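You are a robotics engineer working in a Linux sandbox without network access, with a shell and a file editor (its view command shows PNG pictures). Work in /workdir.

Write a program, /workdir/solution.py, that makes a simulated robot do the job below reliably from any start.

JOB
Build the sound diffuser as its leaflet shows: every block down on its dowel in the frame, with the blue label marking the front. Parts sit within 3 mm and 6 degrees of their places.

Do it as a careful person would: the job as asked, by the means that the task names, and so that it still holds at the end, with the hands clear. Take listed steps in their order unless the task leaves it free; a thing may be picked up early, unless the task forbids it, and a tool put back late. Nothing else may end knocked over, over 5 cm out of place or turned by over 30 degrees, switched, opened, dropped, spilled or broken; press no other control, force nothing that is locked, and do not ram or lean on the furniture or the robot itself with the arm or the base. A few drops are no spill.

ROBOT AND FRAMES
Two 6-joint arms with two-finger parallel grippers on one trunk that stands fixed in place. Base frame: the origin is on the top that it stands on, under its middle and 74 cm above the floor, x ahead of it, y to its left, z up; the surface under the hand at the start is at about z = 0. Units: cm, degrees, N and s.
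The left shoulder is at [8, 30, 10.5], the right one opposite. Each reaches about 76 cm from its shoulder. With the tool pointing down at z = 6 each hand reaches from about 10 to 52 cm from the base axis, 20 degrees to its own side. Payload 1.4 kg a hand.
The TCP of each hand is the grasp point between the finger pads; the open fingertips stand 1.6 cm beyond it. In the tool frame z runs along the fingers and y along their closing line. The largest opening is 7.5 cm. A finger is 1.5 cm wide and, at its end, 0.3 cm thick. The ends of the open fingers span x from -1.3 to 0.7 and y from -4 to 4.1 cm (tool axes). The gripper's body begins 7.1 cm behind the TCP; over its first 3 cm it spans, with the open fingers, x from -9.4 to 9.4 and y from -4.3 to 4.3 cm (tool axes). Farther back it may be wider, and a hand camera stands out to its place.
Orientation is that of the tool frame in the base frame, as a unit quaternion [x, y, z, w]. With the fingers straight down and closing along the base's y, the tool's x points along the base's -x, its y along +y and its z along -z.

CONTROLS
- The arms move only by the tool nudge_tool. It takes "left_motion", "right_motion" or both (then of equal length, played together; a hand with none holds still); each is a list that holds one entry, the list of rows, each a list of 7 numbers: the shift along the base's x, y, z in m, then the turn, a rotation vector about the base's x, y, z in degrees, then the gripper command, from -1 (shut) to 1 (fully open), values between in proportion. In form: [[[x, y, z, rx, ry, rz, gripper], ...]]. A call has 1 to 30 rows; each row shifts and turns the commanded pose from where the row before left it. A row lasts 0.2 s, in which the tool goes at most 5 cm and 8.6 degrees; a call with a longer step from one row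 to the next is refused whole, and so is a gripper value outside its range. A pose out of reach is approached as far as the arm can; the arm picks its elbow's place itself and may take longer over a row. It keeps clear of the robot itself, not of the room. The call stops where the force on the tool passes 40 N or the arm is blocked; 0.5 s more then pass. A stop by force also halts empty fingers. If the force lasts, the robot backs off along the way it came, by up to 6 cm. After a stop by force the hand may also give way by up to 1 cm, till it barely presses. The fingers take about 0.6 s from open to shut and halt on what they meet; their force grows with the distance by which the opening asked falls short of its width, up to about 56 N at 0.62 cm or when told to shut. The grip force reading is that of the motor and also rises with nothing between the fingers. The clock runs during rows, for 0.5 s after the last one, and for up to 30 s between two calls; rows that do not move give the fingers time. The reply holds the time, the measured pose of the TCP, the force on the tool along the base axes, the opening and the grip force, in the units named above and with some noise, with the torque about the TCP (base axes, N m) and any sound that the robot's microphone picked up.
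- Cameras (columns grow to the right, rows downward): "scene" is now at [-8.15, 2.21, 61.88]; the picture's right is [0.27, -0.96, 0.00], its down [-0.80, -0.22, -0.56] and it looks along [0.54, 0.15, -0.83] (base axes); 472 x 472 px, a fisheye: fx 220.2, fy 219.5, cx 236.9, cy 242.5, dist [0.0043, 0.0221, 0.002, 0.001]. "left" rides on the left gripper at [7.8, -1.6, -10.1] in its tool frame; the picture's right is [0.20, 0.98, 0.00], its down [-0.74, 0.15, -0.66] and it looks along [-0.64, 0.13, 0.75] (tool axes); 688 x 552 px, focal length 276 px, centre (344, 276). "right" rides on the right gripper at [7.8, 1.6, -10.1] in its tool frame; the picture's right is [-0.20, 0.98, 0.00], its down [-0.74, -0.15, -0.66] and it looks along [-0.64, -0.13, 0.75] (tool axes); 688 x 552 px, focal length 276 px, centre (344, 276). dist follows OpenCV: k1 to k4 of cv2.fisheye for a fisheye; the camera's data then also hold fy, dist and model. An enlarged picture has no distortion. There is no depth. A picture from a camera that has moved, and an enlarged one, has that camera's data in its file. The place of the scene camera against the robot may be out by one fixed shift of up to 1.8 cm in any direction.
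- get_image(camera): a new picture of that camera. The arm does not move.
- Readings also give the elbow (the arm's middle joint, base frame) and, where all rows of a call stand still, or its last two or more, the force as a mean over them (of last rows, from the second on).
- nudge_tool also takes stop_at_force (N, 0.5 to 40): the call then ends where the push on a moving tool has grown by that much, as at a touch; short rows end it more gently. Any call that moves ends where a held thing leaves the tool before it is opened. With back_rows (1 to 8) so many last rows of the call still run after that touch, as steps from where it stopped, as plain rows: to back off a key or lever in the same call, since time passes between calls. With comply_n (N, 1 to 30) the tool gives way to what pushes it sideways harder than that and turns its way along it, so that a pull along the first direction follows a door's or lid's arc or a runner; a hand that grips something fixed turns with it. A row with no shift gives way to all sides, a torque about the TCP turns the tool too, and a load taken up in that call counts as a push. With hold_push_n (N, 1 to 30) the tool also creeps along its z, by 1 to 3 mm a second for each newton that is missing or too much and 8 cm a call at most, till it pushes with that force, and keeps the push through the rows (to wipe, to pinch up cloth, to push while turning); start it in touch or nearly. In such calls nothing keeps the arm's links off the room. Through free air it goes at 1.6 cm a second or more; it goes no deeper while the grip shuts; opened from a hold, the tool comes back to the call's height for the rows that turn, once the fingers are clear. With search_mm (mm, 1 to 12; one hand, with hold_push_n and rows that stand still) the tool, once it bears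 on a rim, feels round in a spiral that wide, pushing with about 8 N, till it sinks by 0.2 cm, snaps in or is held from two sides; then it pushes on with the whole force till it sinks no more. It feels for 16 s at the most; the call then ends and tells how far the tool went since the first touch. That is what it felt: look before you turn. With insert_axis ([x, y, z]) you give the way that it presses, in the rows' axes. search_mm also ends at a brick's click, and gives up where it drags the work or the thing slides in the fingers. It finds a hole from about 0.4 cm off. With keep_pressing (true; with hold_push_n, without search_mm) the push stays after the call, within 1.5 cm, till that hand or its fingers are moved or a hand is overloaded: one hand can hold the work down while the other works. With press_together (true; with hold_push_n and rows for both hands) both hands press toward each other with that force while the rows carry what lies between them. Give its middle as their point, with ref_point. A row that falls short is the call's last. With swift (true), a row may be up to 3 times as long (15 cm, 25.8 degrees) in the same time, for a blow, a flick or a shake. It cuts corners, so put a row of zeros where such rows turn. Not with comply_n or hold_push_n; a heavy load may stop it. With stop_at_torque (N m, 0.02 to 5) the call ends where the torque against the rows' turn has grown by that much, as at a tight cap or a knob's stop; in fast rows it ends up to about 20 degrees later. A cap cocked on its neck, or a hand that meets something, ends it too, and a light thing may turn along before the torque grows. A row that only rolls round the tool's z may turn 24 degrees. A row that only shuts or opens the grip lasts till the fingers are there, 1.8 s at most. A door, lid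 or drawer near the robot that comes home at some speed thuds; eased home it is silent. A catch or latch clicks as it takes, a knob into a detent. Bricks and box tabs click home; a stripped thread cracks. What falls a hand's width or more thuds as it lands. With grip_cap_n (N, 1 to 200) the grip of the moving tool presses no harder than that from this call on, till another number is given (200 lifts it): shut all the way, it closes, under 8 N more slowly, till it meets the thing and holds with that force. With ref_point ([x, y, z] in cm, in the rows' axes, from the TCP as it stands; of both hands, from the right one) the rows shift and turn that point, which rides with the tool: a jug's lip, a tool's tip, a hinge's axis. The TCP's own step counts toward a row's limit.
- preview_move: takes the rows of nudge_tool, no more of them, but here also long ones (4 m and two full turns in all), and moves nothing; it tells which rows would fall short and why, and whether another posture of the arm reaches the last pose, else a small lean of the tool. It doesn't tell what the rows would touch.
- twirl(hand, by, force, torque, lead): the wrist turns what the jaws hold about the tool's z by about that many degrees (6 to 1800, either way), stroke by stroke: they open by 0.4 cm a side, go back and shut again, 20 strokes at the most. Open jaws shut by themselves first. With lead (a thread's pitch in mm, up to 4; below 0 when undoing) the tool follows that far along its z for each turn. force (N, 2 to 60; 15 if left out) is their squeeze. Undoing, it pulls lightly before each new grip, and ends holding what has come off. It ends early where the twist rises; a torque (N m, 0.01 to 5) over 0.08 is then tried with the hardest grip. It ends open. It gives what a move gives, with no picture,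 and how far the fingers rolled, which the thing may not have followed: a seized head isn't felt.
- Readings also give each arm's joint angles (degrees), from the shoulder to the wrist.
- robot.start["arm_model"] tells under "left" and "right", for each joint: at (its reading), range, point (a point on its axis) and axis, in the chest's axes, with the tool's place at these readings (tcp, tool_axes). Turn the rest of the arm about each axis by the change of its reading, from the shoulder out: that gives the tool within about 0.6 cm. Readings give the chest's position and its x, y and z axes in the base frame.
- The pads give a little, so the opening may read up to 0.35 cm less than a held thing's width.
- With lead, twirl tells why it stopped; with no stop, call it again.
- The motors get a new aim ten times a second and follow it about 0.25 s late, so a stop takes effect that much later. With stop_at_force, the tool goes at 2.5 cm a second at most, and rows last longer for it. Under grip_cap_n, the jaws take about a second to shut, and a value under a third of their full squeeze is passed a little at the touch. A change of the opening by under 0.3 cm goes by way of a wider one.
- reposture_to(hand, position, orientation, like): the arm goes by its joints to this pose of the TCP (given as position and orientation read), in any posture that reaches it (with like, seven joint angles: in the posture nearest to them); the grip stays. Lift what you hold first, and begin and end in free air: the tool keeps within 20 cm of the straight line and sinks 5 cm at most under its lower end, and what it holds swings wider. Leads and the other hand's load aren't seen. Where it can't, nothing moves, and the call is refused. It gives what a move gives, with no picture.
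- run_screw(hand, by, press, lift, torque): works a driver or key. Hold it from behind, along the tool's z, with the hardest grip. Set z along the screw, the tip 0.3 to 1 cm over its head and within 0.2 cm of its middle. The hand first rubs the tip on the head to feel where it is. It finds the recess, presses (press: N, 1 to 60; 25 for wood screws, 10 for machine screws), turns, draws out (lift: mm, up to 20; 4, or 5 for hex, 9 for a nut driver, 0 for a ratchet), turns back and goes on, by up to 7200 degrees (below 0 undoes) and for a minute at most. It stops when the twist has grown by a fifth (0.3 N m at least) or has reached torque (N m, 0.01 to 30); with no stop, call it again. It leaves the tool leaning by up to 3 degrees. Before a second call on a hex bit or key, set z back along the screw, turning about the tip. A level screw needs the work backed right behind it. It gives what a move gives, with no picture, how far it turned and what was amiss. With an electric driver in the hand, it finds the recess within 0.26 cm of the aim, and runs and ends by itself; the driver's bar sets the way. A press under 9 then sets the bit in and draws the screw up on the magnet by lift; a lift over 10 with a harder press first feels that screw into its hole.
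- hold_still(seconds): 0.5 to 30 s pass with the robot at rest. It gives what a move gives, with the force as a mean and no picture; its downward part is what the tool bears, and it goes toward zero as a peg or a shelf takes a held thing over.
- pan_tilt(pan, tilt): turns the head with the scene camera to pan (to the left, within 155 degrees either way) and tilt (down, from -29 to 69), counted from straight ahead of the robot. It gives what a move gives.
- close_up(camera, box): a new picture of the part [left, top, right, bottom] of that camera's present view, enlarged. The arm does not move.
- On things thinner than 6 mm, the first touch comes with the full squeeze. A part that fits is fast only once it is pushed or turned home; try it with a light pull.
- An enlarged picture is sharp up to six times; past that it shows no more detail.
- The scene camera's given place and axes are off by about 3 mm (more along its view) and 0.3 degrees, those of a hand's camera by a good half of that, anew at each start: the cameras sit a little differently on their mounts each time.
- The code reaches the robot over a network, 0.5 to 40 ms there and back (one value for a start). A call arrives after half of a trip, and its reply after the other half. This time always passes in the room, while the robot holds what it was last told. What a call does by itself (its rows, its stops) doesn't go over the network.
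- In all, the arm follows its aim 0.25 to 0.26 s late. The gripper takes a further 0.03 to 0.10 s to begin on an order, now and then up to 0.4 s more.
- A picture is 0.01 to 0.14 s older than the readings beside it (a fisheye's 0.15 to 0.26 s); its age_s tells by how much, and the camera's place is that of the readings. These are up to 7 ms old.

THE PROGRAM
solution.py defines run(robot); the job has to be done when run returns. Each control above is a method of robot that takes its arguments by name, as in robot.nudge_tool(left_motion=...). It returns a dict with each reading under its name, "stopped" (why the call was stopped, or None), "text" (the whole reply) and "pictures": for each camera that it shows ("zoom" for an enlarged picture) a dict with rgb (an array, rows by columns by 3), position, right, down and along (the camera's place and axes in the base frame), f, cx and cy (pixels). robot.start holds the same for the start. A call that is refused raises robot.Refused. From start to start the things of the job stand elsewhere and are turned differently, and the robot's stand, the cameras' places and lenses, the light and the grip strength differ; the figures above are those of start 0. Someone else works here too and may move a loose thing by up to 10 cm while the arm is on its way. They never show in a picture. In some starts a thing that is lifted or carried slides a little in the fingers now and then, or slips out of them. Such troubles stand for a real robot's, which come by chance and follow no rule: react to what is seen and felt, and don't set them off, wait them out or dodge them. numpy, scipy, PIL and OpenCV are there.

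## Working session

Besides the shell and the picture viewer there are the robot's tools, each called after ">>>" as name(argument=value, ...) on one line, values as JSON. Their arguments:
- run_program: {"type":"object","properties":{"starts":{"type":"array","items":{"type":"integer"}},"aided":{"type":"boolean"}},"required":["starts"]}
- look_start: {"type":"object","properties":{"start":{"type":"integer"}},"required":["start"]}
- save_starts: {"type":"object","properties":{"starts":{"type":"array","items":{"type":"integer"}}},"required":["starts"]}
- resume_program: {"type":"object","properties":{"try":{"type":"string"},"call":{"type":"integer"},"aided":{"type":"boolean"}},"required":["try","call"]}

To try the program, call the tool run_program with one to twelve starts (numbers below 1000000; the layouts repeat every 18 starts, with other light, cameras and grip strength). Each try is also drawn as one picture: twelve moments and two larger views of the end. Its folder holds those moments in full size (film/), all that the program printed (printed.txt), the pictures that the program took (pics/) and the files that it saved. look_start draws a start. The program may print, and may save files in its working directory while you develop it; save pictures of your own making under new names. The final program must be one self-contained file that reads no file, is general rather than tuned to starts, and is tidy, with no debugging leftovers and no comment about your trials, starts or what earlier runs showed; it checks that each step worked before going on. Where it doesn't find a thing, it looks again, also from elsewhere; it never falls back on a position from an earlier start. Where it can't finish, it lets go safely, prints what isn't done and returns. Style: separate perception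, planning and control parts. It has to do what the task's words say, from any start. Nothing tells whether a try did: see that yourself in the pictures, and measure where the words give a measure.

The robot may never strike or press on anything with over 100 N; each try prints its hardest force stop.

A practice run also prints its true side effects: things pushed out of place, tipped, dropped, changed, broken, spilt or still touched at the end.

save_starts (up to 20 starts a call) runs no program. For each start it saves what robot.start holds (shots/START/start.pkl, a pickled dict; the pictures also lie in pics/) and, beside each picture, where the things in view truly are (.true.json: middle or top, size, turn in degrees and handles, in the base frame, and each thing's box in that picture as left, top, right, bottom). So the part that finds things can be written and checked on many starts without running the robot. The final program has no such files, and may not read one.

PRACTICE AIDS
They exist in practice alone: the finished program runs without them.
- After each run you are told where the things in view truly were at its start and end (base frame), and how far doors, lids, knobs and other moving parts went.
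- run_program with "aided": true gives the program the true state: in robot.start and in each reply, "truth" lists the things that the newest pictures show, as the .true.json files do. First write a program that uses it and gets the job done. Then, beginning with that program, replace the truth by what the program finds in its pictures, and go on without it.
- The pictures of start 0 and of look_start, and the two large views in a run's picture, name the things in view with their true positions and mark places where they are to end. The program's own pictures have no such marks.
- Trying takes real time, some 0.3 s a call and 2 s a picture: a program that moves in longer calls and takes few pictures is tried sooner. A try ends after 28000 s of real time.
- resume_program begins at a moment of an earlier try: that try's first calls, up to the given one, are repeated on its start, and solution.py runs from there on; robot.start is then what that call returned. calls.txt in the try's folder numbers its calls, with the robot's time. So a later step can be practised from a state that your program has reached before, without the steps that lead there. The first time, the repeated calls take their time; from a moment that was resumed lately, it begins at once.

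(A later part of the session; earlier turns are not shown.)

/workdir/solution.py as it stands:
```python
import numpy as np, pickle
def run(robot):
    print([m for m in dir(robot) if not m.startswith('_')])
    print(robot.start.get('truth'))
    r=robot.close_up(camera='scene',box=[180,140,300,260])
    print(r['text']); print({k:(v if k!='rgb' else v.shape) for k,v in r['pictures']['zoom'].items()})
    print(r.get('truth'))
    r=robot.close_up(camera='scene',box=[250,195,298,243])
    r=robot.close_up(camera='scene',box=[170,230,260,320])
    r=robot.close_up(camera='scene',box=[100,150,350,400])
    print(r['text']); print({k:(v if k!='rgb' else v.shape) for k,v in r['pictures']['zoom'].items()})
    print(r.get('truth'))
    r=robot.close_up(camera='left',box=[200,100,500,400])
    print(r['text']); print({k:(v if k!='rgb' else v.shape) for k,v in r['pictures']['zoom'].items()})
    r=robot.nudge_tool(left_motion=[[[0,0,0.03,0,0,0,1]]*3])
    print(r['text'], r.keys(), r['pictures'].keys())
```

```bash
cd /workdir; ls -R runs/002_start2 | head -60; cut -c1-400 runs/002_start2/printed.txt | head -20; cat runs/002_start2/calls.txt
```

```text
runs/002_start2:
calls.txt
film
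film.png
pics
printed.txt
solution.py

runs/002_start2/film:
00_0s.png
01_0s.png
02_0s.png
03_0s.png
04_0s.png
05_0s.png
06_1s.png
07_1s.png
08_1s.png
09_1s.png
10_1s.png
11_1s.png

runs/002_start2/pics:
000_left.json
000_left.png
000_right.json
000_right.png
000_scene.json
000_scene.png
001_zoom.json
001_zoom.png
002_zoom.json
002_zoom.png
003_zoom.json
003_zoom.png
004_zoom.json
004_zoom.png
005_zoom.json
005_zoom.png
['Refused', 'start']
[{'name': 'diffuser frame', 'centre': [36.4, 9.9, 1.3], 'size': [22.1, 19.1, 2.5], 'yaw': -96.0, 'tilt': 0, 'foot_top_z': [0.0, 2.5]}, {'name': 'diffuser block', 'centre': [50.2, 28.6, 3.4], 'size': [3.8, 3.8, 6.8], 'yaw': -115.0, 'tilt': 0, 'foot_top_z': [0.0, 6.8]}, {'name': 'diffuser block', 'centre': [25.6, 45.2, 1.4], 'size': [3.8, 3.8, 2.8], 'yaw': -70.0, 'tilt': 0, 'foot_top_z': [0.0, 2.8]}
3.56 times; it has an f, cx and cy of its own
{'position': array([-6.81,  0.33, 63.22]), 'right': array([ 0.0351, -0.9994,  0.    ]), 'down': array([-0.7299, -0.0257, -0.6831]), 'along': array([ 0.6827,  0.024 , -0.7303]), 'f': 782.9, 'cx': 223.1, 'cy': 406.4, 'age_s': 0.221, 'rgb': (472, 472, 3)}
[{'name': 'diffuser frame', 'centre': [36.4, 9.9, 1.3], 'size': [22.1, 19.1, 2.5], 'yaw': -96.0, 'tilt': 0, 'foot_top_z': [0.0, 2.5]}, {'name': 'diffuser block', 'centre': [50.2, 28.6, 3.4], 'size': [3.8, 3.8, 6.8], 'yaw': -115.0, 'tilt': 0, 'foot_top_z': [0.0, 6.8]}, {'name': 'diffuser block', 'centre': [25.6, 45.2, 1.4], 'size': [3.8, 3.8, 2.8], 'yaw': -70.0, 'tilt': 0, 'foot_top_z': [0.0, 2.8]}
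1.37 times; it has an f, cx and cy of its own
{'position': array([-6.81,  0.33, 63.22]), 'right': array([ 0.0351, -0.9994,  0.    ]), 'down': array([-0.7299, -0.0257, -0.6831]), 'along': array([ 0.6827,  0.024 , -0.7303]), 'f': 302.0, 'cx': 264.4, 'cy': 161.1, 'age_s': 0.242, 'rgb': (472, 472, 3)}
[{'name': 'diffuser frame', 'centre': [36.4, 9.9, 1.3], 'size': [22.1, 19.1, 2.5], 'yaw': -96.0, 'tilt': 0, 'foot_top_z': [0.0, 2.5]}, {'name': 'diffuser block', 'centre': [50.2, 28.6, 3.4], 'size': [3.8, 3.8, 6.8], 'yaw': -115.0, 'tilt': 0, 'foot_top_z': [0.0, 6.8]}, {'name': 'diffuser block', 'centre': [25.6, 45.2, 1.4], 'size': [3.8, 3.8, 2.8], 'yaw': -70.0, 'tilt': 0, 'foot_top_z': [0.0, 2.8]}
1.84 times; it has an f, cx and cy of its own
{'position': array([32.15, 28.03, 23.23]), 'right': array([-0.2066,  0.9784, -0.0087]), 'down': array([0.7337, 0.1608, 0.6602]), 'along': array([ 0.6474,  0.13  , -0.751 ]), 'f': 507.5, 'cx': 333.0, 'cy': 323.8, 'age_s': 0.034, 'rgb': (552, 688, 3)}
t: 1.0
left_position: [40.12, 29.76, 15.49]
left_orientation: [-0.004, 1.0, -0.004, 0.013]
left_wrist_force: [-3.4, -0.4, -1.8]
left_moment: [0.02, -0.01, -0.01]
left_opening: 7.49
left_grip_force: 0.2
left_joint angles: [0.1, 25.1, 0.0, 66.7, 86.7, 89.6, 0.6]
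left_elbow: [19.2, 29.99, 34.4]
left hand out of reach, approached as far as the arm can: row 1 (row 1: joint 4 at its end (1 is at the shoulder); short by 0.6 cm and 0.0 degrees)
1 0.1 s close_up
2 0.1 s close_up
3 0.1 s close_up
4 0.2 s close_up
5 0.2 s close_up
6 1.0 s nudge_tool
```

```bash
cd /workdir; cat > tile.py <<'E'
import sys,cv2,numpy as np
# usage: tile.py out cols scale files...
out,cols,sc=sys.argv[1],int(sys.argv[2]),float(sys.argv[3])
ims=[cv2.imread(f) for f in sys.argv[4:]]
ims=[cv2.resize(i,None,fx=sc,fy=sc,interpolation=cv2.INTER_CUBIC if sc>1 else cv2.INTER_AREA) for i in ims]
H=max(i.shape[0] for i in ims);W=max(i.shape[1] for i in ims)
rows=(len(ims)+cols-1)//cols
o=np.zeros((rows*H,cols*W,3),np.uint8)
for k,i in enumerate(ims):
    cv2.putText(i,sys.argv[4+k].split('/')[-1][:-4],(3,14),0,0.5,(0,255,255),1)
    o[k//cols*H:k//cols*H+i.shape[0],k%cols*W:k%cols*W+i.shape[1]]=i
cv2.imwrite(out,o)
E
python3 tile.py v/a.png 2 1.7 runs/002_start2/pics/00[1-4]_zoom.png
```

```text
(no output)
```

View /workdir/v/a.png

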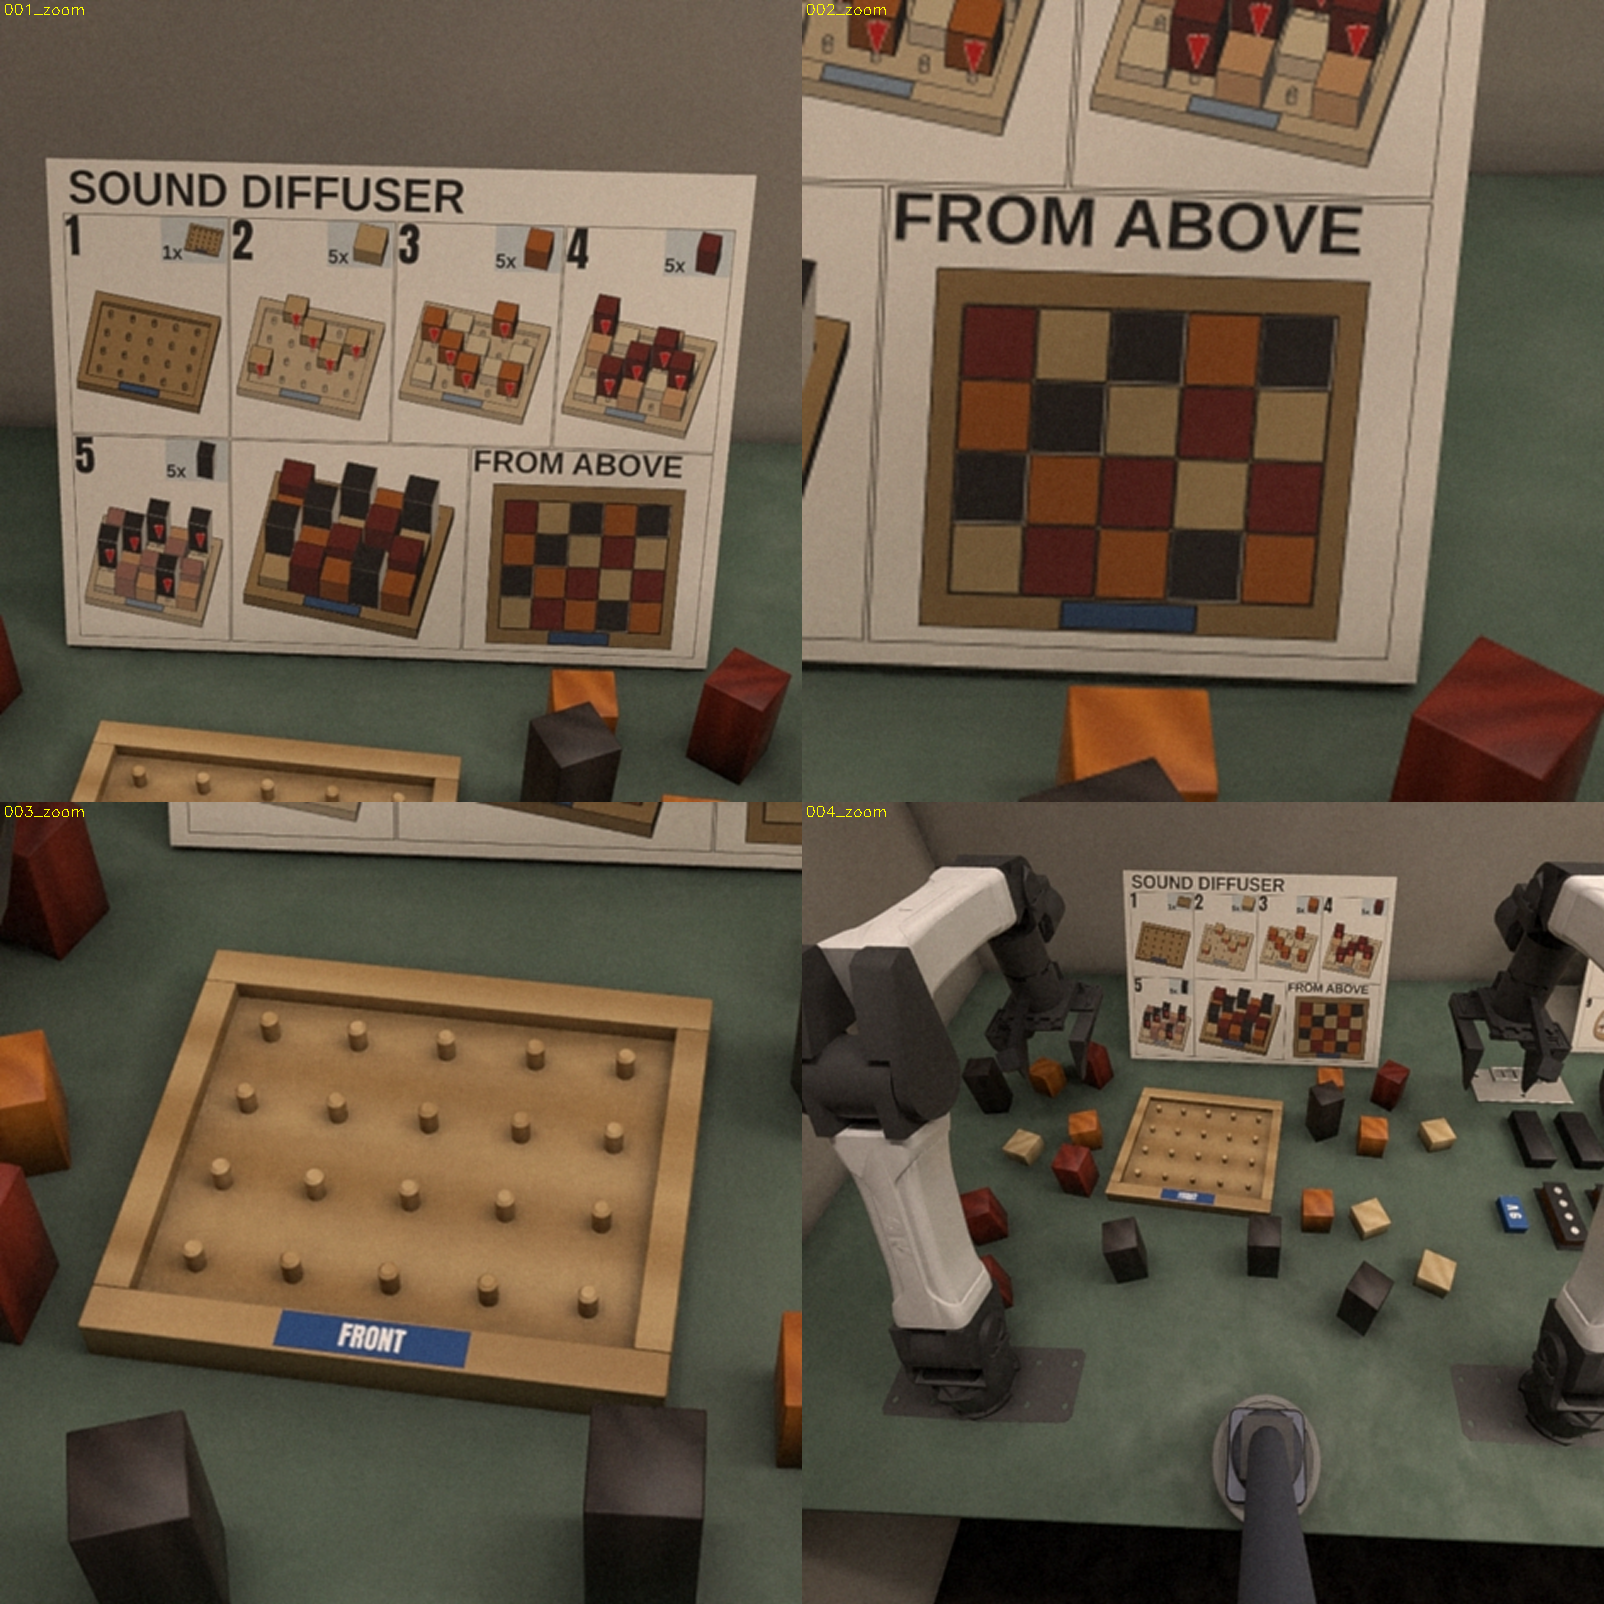

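View /workdir/runs/002_start2/film.png

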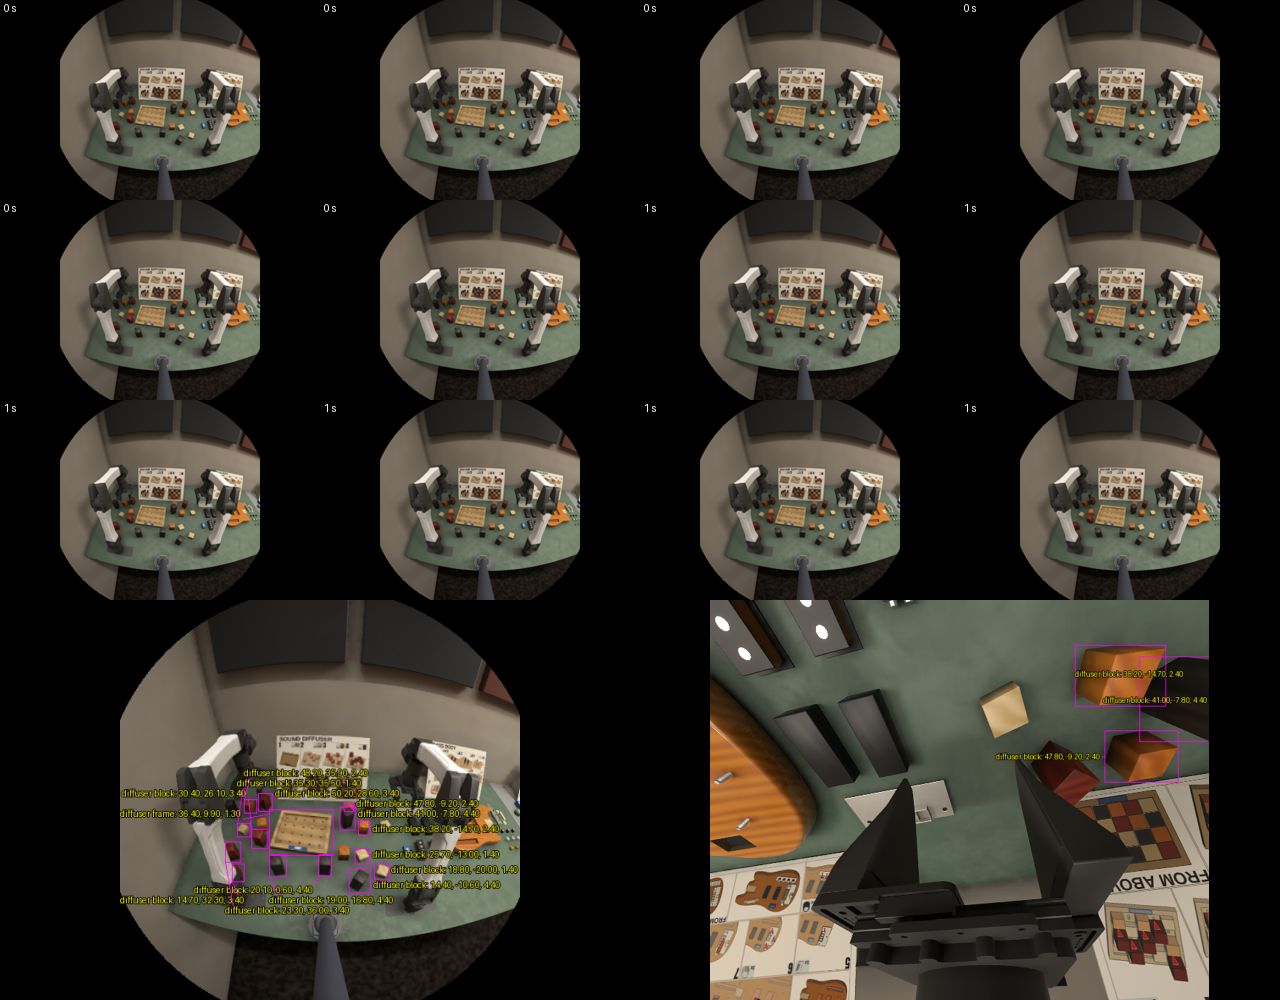

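```bash
cd /workdir; mkdir -p dev; cat > dev/kin0.py <<'E'
import numpy as np, pickle, time
from scipy.spatial.transform import Rotation as Rot
def rv(v): return Rot.from_rotvec(v,degrees=True).as_matrix()
def pose(R,p):
    T=np.eye(4);T[:3,:3]=R;T[:3,3]=p;return T
def tool_R(heading,tilt):
    return rv([0,0,heading])@rv([0,-tilt,0])@np.diag([-1.,1,-1])
def reading(r,h): return pose(Rot.from_quat(r[h+'_orientation']).as_matrix(),r[h+'_position'])
class Log:
    def __init__(s,robot):
        s.r=robot;s.start=robot.start;s.Refused=robot.Refused;s.log=[('start',{},s.strip(robot.start))]
    def strip(s,r):
        d=dict(r);d['pictures']={c:{k:v for k,v in p.items() if k!='rgb'} for c,p in r.get('pictures',{}).items()};return d
    def __getattr__(s,n):
        def f(**k):
            r=getattr(s.r,n)(**k); s.log.append((n,k,s.strip(r))); return r
        return f
    def save(s): pickle.dump(s.log,open('log.pkl','wb'))
class A:
    def __init__(s,robot,h): s.r=robot;s.h=h;s.cmd=reading(robot.start,h);s.g=1
    def go(s,T,g=None,step=2.5,still=0,**k):
        if g is not None:s.g=g
        d=T[:3,3]-s.cmd[:3,3];w=Rot.from_matrix(T[:3,:3]@s.cmd[:3,:3].T).as_rotvec(degrees=True)
        n=int(max(1,np.ceil(np.linalg.norm(d)/step),np.ceil(np.linalg.norm(w)/7)))
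        rows=[[*map(float,d/n/100),*map(float,w/n),s.g]]*n+[[0,0,0,0,0,0,s.g]]*still
        r=s.r.nudge_tool(**{s.h+'_motion':[rows]},**k);s.cmd=T.copy()
        M=reading(r,s.h)
        print(len(s.r.log)-1,s.h,r['t'],'cmd',T[:3,3].round(2),'err',(M[:3,3]-T[:3,3]).round(2),Rot.from_matrix(M[:3,:3]@T[:3,:3].T).as_rotvec(degrees=True).round(2),'F',r[s.h+'_wrist_force'],r[s.h+'_joint angles'],r[s.h+'_opening'],r['stopped'],[v for k,v in r.items() if 'reach' in k])
        return r
E
cat dev/kin0.py > solution.py; cat >> solution.py <<'E'
def run(robot):
    robot=Log(robot)
    L=A(robot,'left');R=A(robot,'right')
    robot.close_up(camera='scene',box=[120,180,190,250])
    robot.close_up(camera='scene',box=[310,180,380,250])
    robot.close_up(camera='scene',box=[175,240,255,310])
    for (x,y,z,hd,t) in [(40,29.6,16,0,20),(38,12,14,-30,15),(38,12,10,-30,0),(40,10,10,0,0),(42,10,10,0,0),(40,10,10,0,0),(40,12,10,0,0),(40,10,10,0,0),(40,10,8,0,0),(40,10,10,0,0),
        (40,10,10,0,15),(36,10,10,0,30),(36,8,10,-45,15),(36,8,10,-90,15),(36,6,10,-90,0),(36,6,10,-45,0),(36,12,10,20,0),(36,12,10,70,0),(36,12,10,20,10),(34,14,16,-20,25),(34,14,6,-20,10)]:
        L.go(pose(tool_R(hd,t),[x,y,z]))
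        robot.get_image(camera='left')
    L.go(pose(tool_R(-20,20),[34,14,16]))
    L.go(pose(tool_R(-90,30),[25,10,20]))
    robot.get_image(camera='scene')
    robot.close_up(camera='scene',box=[130,180,250,300])
    L.go(pose(tool_R(-90,30),[25,10,20]),g=0,still=3)
    robot.close_up(camera='scene',box=[130,180,250,300])
    robot.get_image(camera='left')
    L.go(pose(tool_R(0,20),[35,35,16]))
    for (x,y,z,hd,t) in [(40,-29.6,16,0,20),(36,4,16,40,25),(36,6,10,45,15),(36,6,10,90,10),(36,8,10,90,20),(34,8,10,45,25),(36,4,10,0,15),(36,4,14,30,20)]:
        R.go(pose(tool_R(hd,t),[x,y,z]))
        robot.get_image(camera='right')
    print(robot.preview_move(left_motion=[[[0.3,0,0,0,0,0,1]]])['text'])
    robot.save()
E
```

```text
(no output)
```

>>> run_program(starts=[2], aided=true)

```text
start 2: the program ran to its end; ended at 55 s after 70 calls; force stops 0; side effects: none; picture: runs/003_start2/film.png
truly, at the start (base frame, cm): diffuser frame middle [36.4, 9.9, 1.3], turned -96.0 degrees; diffuser block middle [50.2, 28.6, 3.4], turned -115.0 degrees; diffuser block middle [25.6, 45.2, 1.4], turned -70.0 degrees; diffuser block middle [41.0, -7.8, 4.4], turned -66.0 degrees; diffuser block middle [47.8, -9.2, 2.4], turned -90.0 degrees; diffuser block middle [14.4, -10.6, 4.4], turned -126.0 degrees; diffuser block middle [38.2, -14.7, 2.4], turned -96.0 degrees; diffuser block middle [20.1, 0.6, 4.4], turned 88.0 degrees; diffuser block middle [25.7, -13.0, 1.4], turned -68.0 degrees; diffuser block middle [30.4, 26.1, 3.4], turned -100.0 degrees; diffuser block middle [35.3, 35.5, 1.4], turned 162.0 degrees; diffuser block middle [19.0, 16.8, 4.4], turned -76.0 degrees; diffuser block middle [48.2, 35.9, 2.4], turned 159.0 degrees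; diffuser block middle [14.7, 32.3, 3.4], turned -65.0 degrees; diffuser block middle [18.8, -20.0, 1.4], turned -115.0 degrees; diffuser block middle [23.3, 36.0, 3.4], turned -68.0 degrees
truly, at the end (base frame, cm): diffuser frame middle [36.4, 9.9, 1.3], turned -96.0 degrees; diffuser block middle [50.2, 28.6, 3.4], turned -115.0 degrees; diffuser block middle [25.6, 45.2, 1.4], turned -70.0 degrees; diffuser block middle [41.0, -7.8, 4.4], turned -66.0 degrees; diffuser block middle [47.8, -9.2, 2.4], turned -90.0 degrees; diffuser block middle [14.4, -10.6, 4.4], turned -126.0 degrees; diffuser block middle [38.2, -14.7, 2.4], turned -96.0 degrees; diffuser block middle [20.1, 0.6, 4.4], turned 88.0 degrees; diffuser block middle [25.7, -13.0, 1.4], turned -68.0 degrees; diffuser block middle [30.4, 26.1, 3.4], turned -100.0 degrees; diffuser block middle [35.3, 35.5, 1.4], turned 162.0 degrees; diffuser block middle [19.0, 16.8, 4.4], turned -76.0 degrees; diffuser block middle [48.2, 35.9, 2.4], turned 159.0 degrees; diffuser block middle [14.7, 32.3, 3.4], turned -65.0 degrees; diffuser block middle [18.8, -20.0, 1.4], turned -115.0 degrees; diffuser block middle [23.3, 36.0, 3.4], turned -68.0 degrees
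e []
40 left 27.8 cmd [36. 12. 10.] err [-0.23 -0.11 -0.08] [-0.43  0.93  1.51] F [2.6, -1.0, 1.6] [29.1, 17.5, 0.0, 89.2, 67.5, 96.9, 50.2] 7.49 None []
42 left 29.8 cmd [34. 14. 16.] err [-0.09  0.15 -0.1 ] [0.44 0.71 1.56] F [2.2, -1.4, 1.7] [30.8, -1.5, 0.0, 99.0, 58.8, 95.3, 11.3] 7.49 None []
44 left 31.2 cmd [34. 14.  6.] err [-0.04  0.44  0.24] [ 0.67 -0.01  0.53] F [0.7, -0.7, 1.3] [28.9, 12.4, 0.0, 104.2, 53.8, 92.2, 9.3] 7.49 None []
46 left 32.6 cmd [34. 14. 16.] err [ 0.35  0.13 -0.23] [-0.73 -0.23 -0.01] F [-0.1, 0.2, -1.0] [29.5, 2.5, 0.0, 94.5, 62.6, 92.8, 9.1] 7.49 None []
47 left 35.3 cmd [25. 10. 20.] err [ 0.28  0.15 -0.18] [ 0.26 -0.15  1.63] F [0.8, 0.2, -1.8] [38.9, -9.4, 0.0, 97.5, 71.4, 67.9, -45.5] 7.49 None []
50 left 36.9 cmd [25. 10. 20.] err [ 0.04  0.11 -0.07] [ 0.18 -0.25  0.32] F [-0.9, 0.9, -3.0] [39.2, -9.5, 0.0, 97.3, 72.0, 67.6, -46.5] 3.81 None []
53 left 40.2 cmd [35. 35. 16.] err [-0.22 -0.08 -0.48] [-0.35  0.66 -1.34] F [-2.7, 0.2, -1.2] [-10.5, -3.5, 0.0, 100.8, 63.7, 85.8, -11.0] 3.81 None []
54 right 41.3 cmd [ 40.  -29.6  16. ] err [-0.68  0.04 -0.24] [0.45 1.81 0.08] F [2.8, -0.6, 1.5] [0.6, 6.4, 0.0, 90.0, 65.3, 89.7, 0.6] 7.49 None []
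56 right 44.7 cmd [36.  4. 16.] err [0.12 0.36 0.23] [ 0.98 -0.2  -0.17] F [-2.3, -3.6, -2.2] [49.2, 28.9, 0.0, 60.7, 64.8, 93.5, 8.8] 7.49 None []
58 right 46.0 cmd [36.  6. 10.] err [ 0.25  0.06 -0.05] [ 0.35 -0.63 -0.65] F [-3.1, -4.0, -1.4] [50.1, 43.0, 0.0, 50.6, 70.8, 91.7, 5.5] 7.49 None []
60 right 48.0 cmd [36.  6. 10.] err [0.24 0.12 0.13] [ 0.3  -0.59 -1.6 ] F [-3.9, -4.6, -1.7] [51.2, 53.1, 0.0, 31.6, 86.7, 84.2, -36.8] 7.49 None []
62 right 49.0 cmd [36.  8. 10.] err [-0.34 -0.75 -0.31] [-2.18  0.6  -0.14] F [3.3, 4.3, 0.4] [50.6, 44.4, 0.0, 48.6, 73.3, 78.4, -37.8] 7.49 None []
64 right 51.0 cmd [34.  8. 10.] err [-0.26 -0.13 -0.31] [-0.58  0.77  1.29] F [1.7, 1.5, -1.1] [54.2, 32.0, 0.0, 70.6, 53.6, 93.1, 7.3] 7.49 None []
66 right 53.1 cmd [36.  4. 10.] err [-0.05  0.21  0.11] [ 0.55 -0.29  1.11] F [-2.0, -2.3, -0.3] [48.8, 39.9, 0.0, 55.2, 74.1, 100.9, 46.7] 7.49 None []
68 right 54.7 cmd [36.  4. 14.] err [-0.22 -0.24 -0.48] [-0.63  0.58 -1.38] F [0.8, 0.0, -0.6] [49.2, 34.3, 0.0, 57.0, 70.7, 96.8, 19.5] 7.49 None []
left hand would fall short: row 1 (row 1: joint 4 at its end (1 is at the shoulder); short by 10.7 cm and 0.0 degrees; no clear posture reaches the last pose from here; it does with the tool turned by [0.0, -30.0, 0.0] degrees about the base axes)
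```

```bash
cd /workdir; R=runs/003_start2; head -18 $R/printed.txt | cut -c1-200; ls $R $R/pics | grep -v json | tr '\n' ' '; python3 tile.py v/a.png 3 1 $R/pics/001_zoom.png $R/pics/002_zoom.png $(ls $R/pics/*zoom.png | tail -2) $(ls $R/pics/*left.png | sed -n '5p;15p')
```

```text
4 left 1.3 cmd [40.  29.6 16. ] err [-0.65 -0.11 -0.1 ] [-0.34  2.05 -0.06] F [3.2, 0.4, 1.4] [0.7, 6.8, 0.0, 89.3, 66.0, 89.8, 0.6] 7.49 None []
6 left 3.6 cmd [38. 12. 14.] err [ 0.21 -0.1   0.06] [-0.28 -0.26  0.51] F [-1.1, 2.1, -0.8] [29.3, 17.1, 0.0, 80.6, 67.0, 89.9, -0.2] 7.49 None []
8 left 4.9 cmd [38. 12. 10.] err [ 0.14 -0.04  0.15] [-0.43 -0.72  0.34] F [-3.8, 2.5, -0.9] [29.4, 31.3, 0.0, 69.8, 78.1, 90.0, -0.4] 7.49 None []
10 left 6.5 cmd [40. 10. 10.] err [-0.02  0.03 -0.06] [-0.34 -0.57 -1.6 ] F [-4.5, 2.6, -1.4] [27.6, 37.2, 0.0, 61.0, 81.3, 90.0, 26.1] 7.49 None []
12 left 7.2 cmd [42. 10. 10.] err [ 0.22 -0.12  0.03] [-0.46 -1.15  0.23] F [-3.9, 1.3, -1.3] [26.3, 42.7, 0.0, 51.3, 84.7, 90.0, 26.7] 7.49 None []
14 left 8.0 cmd [40. 10. 10.] err [-0.34  0.37 -0.29] [ 0.57  1.15 -0.57] F [3.7, -2.0, 0.7] [27.4, 37.9, 0.0, 60.6, 82.7, 90.0, 26.8] 7.49 None []
16 left 8.8 cmd [40. 12. 10.] err [-0.04 -0.02 -0.28] [0.34 0.57 0.46] F [4.3, -2.5, 0.7] [25.2, 35.9, 0.0, 63.7, 81.0, 90.1, 25.7] 7.49 None []
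18 left 9.6 cmd [40. 10. 10.] err [ 0.06  0.1  -0.12] [-0.23 -0.57 -0.69] F [-4.0, 1.9, -2.7] [27.4, 37.2, 0.0, 61.0, 81.1, 90.0, 26.7] 7.49 None []
20 left 10.4 cmd [40. 10.  8.] err [-0.4   0.27 -0.14] [ 0.46  0.92 -0.46] F [2.2, -1.0, 1.3] [27.5, 37.4, 0.0, 65.6, 78.0, 90.0, 27.0] 7.49 None []
22 left 11.2 cmd [40. 10. 10.] err [ 0.2  -0.02 -0.33] [-0.34 -0.8  -0.46] F [-2.3, 2.0, -1.6] [27.5, 37.4, 0.0, 61.1, 80.6, 90.0, 27.0] 7.49 None []
24 left 12.4 cmd [40. 10. 10.] err [-0.65  0.21 -0.15] [ 0.09  2.26 -0.68] F [2.7, -1.5, -0.1] [30.3, 23.8, 0.0, 80.8, 64.3, 96.4, 29.0] 7.49 None []
26 left 13.6 cmd [36. 10. 10.] err [-0.7   0.12 -0.18] [ 0.49  2.34 -0.94] F [1.5, -2.4, 1.1] [38.0, 5.4, 0.0, 106.0, 46.1, 106.6, 33.7] 7.49 None []
28 left 15.6 cmd [36.  8. 10.] err [ 0.31 -0.1   0.1 ] [-0.47 -0.9   1.65] F [-3.9, 1.7, -0.8] [36.2, 17.5, 0.0, 89.2, 57.4, 88.4, -6.9] 7.49 None []
30 left 17.6 cmd [36.  8. 10.] err [ 0.11 -0.08  0.08] [-0.03 -0.55  1.38] F [-2.5, 2.1, -1.3] [36.3, 19.4, 0.0, 86.3, 64.7, 78.5, -51.3] 7.49 None []
32 left 18.8 cmd [36.  6. 10.] err [ 0.   -0.46 -0.04] [-1.7  -0.41 -0.97] F [-2.9, 2.4, -1.0] [43.6, 31.4, 0.0, 69.9, 77.2, 89.0, -47.4] 7.49 None []
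34 left 20.8 cmd [36.  6. 10.] err [ 0.04 -0.11  0.17] [-0.45 -0.19 -0.8 ] F [-4.0, 3.2, -1.1] [39.4, 36.3, 0.0, 62.0, 81.3, 89.7, -6.5] 7.49 None []
36 left 23.4 cmd [36. 12. 10.] err [-0.15  0.06 -0.02] [ 0.22  0.74 -1.36] F [3.6, -2.1, 0.6] [25.9, 24.5, 0.0, 80.5, 75.7, 89.9, 44.5] 7.49 None []
38 left 25.6 cmd [36. 12. 10.] err [-0.19  0.1  -0.07] [ 0.11  0.64 -1.76] F [3.4, -1.7, 0.1] [23.7, 16.4, 0.0, 91.7, 72.5, 89.9, 91.9] 7.49 None []
runs/003_start2: calls.txt film film.png log.pkl pics printed.txt solution.py  runs/003_start2/pics: 000_left.png 000_right.png 000_scene.png 001_zoom.png 002_zoom.png 003_zoom.png 005_left.png 007_left.png 009_left.png 012_left.png 014_left.png 016_left.png 018_left.png 020_left.png 022_left.png 024_left.png 027_left.png 029_left.png 031_left.png 034_left.png 036_left.png 038_left.png 041_left.png 043_left.png 045_left.png 048_left.png 050_left.png 054_scene.png 055_zoom.png 057_zoom.png 058_left.png 062_right.png 064_right.png 066_right.png 069_right.png 071_right.png 073_right.png 076_right.png 078_right.png 
```

View /workdir/v/a.png

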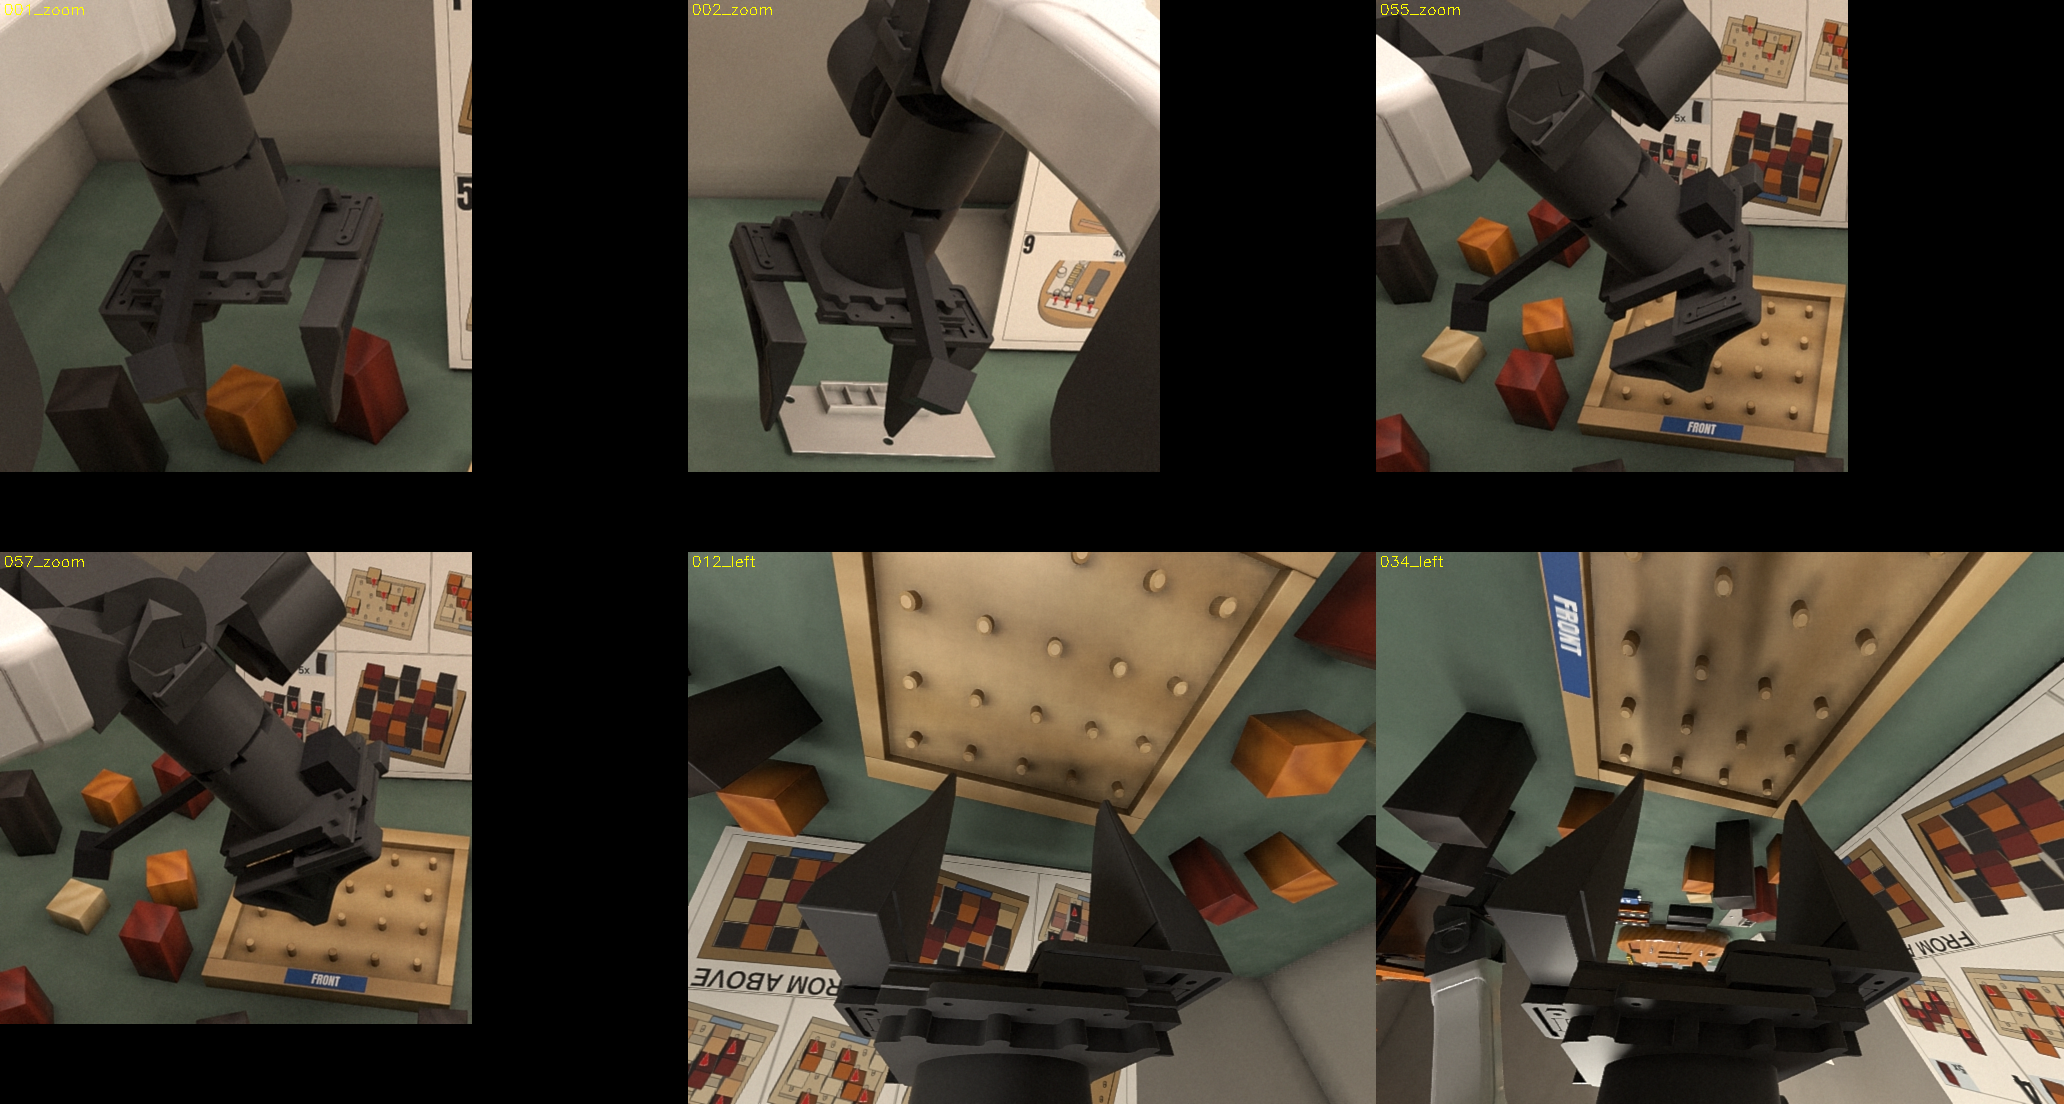

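```bash
cd /workdir; cat > dev/util.py <<'E'
import numpy as np, pickle, glob, cv2, json, os
from scipy.spatial.transform import Rotation as Rot
np.set_printoptions(suppress=True,linewidth=200,precision=3)
def load(run):
    log=pickle.load(open(run+'/log.pkl','rb'))
    files=sorted(glob.glob(run+'/pics/*.png'),key=lambda f:int(os.path.basename(f).split('_')[0]))
    first=[f for f in files if os.path.basename(f).startswith('000_')]
    rest=[f for f in files if f not in first]
    for c,p in log[0][2]['pictures'].items():
        p['file']=run+f'/pics/000_{c}.png'
    k=0
    for n,a,r in log[1:]:
        for c,p in r['pictures'].items():
            if k<len(rest): p['file']=rest[k]
            k+=1
    return log
def pic(p):
    p=dict(p);p['rgb']=cv2.imread(p['file'])[:,:,::-1].copy();return p
E
cat > dev/cal1.py <<'E'
import sys;sys.path.insert(0,'dev')
from util import *
from kin0 import *
log=load('runs/003_start2')
def camT(p):
    R=np.array([p['right'],p['down'],p['along']]).T;u,_,v=np.linalg.svd(R);return pose(u@v,p['position'])
def proj(p,T,X):
    Y=(X-T[:3,3])@T[:3,:3];return Y[:,:2]/Y[:,2:]*p['f']+[p['cx']-.5,p['cy']-.5]
F=pose(rv([0,0,-96]),[36.4,9.9,0])
ims=[]
for i in (3,7,11,27,31,39,59,63):
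    p=pic(list(log[i][2]['pictures'].values())[0]);T=camT(p);im=p['rgb'][:,:,::-1].copy()
    for a,b,z in[(11.05,9.55,2.5),(9.85,7.9,2.5)]:
        X=np.array([[a,b,z],[-a,b,z],[-a,-b,z],[a,-b,z]])@F[:3,:3].T+F[:3,3]
        cv2.polylines(im,[proj(p,T,X).round().astype(np.int32)],True,(0,255,0))
    X=np.array([[(i-2)*3.9,(j-1.5)*3.9,2.2] for i in range(5) for j in range(4)])@F[:3,:3].T+F[:3,3]
    for u in proj(p,T,X): cv2.circle(im,tuple(u.round().astype(int)),2,(0,0,255),-1)
    cv2.imwrite(f'v/c{i:02d}.png',im)
E
rm -f v/c*.png; python3 dev/cal1.py; python3 tile.py v/a.png 4 0.7 v/c*.png
```

```text
(no output)
```

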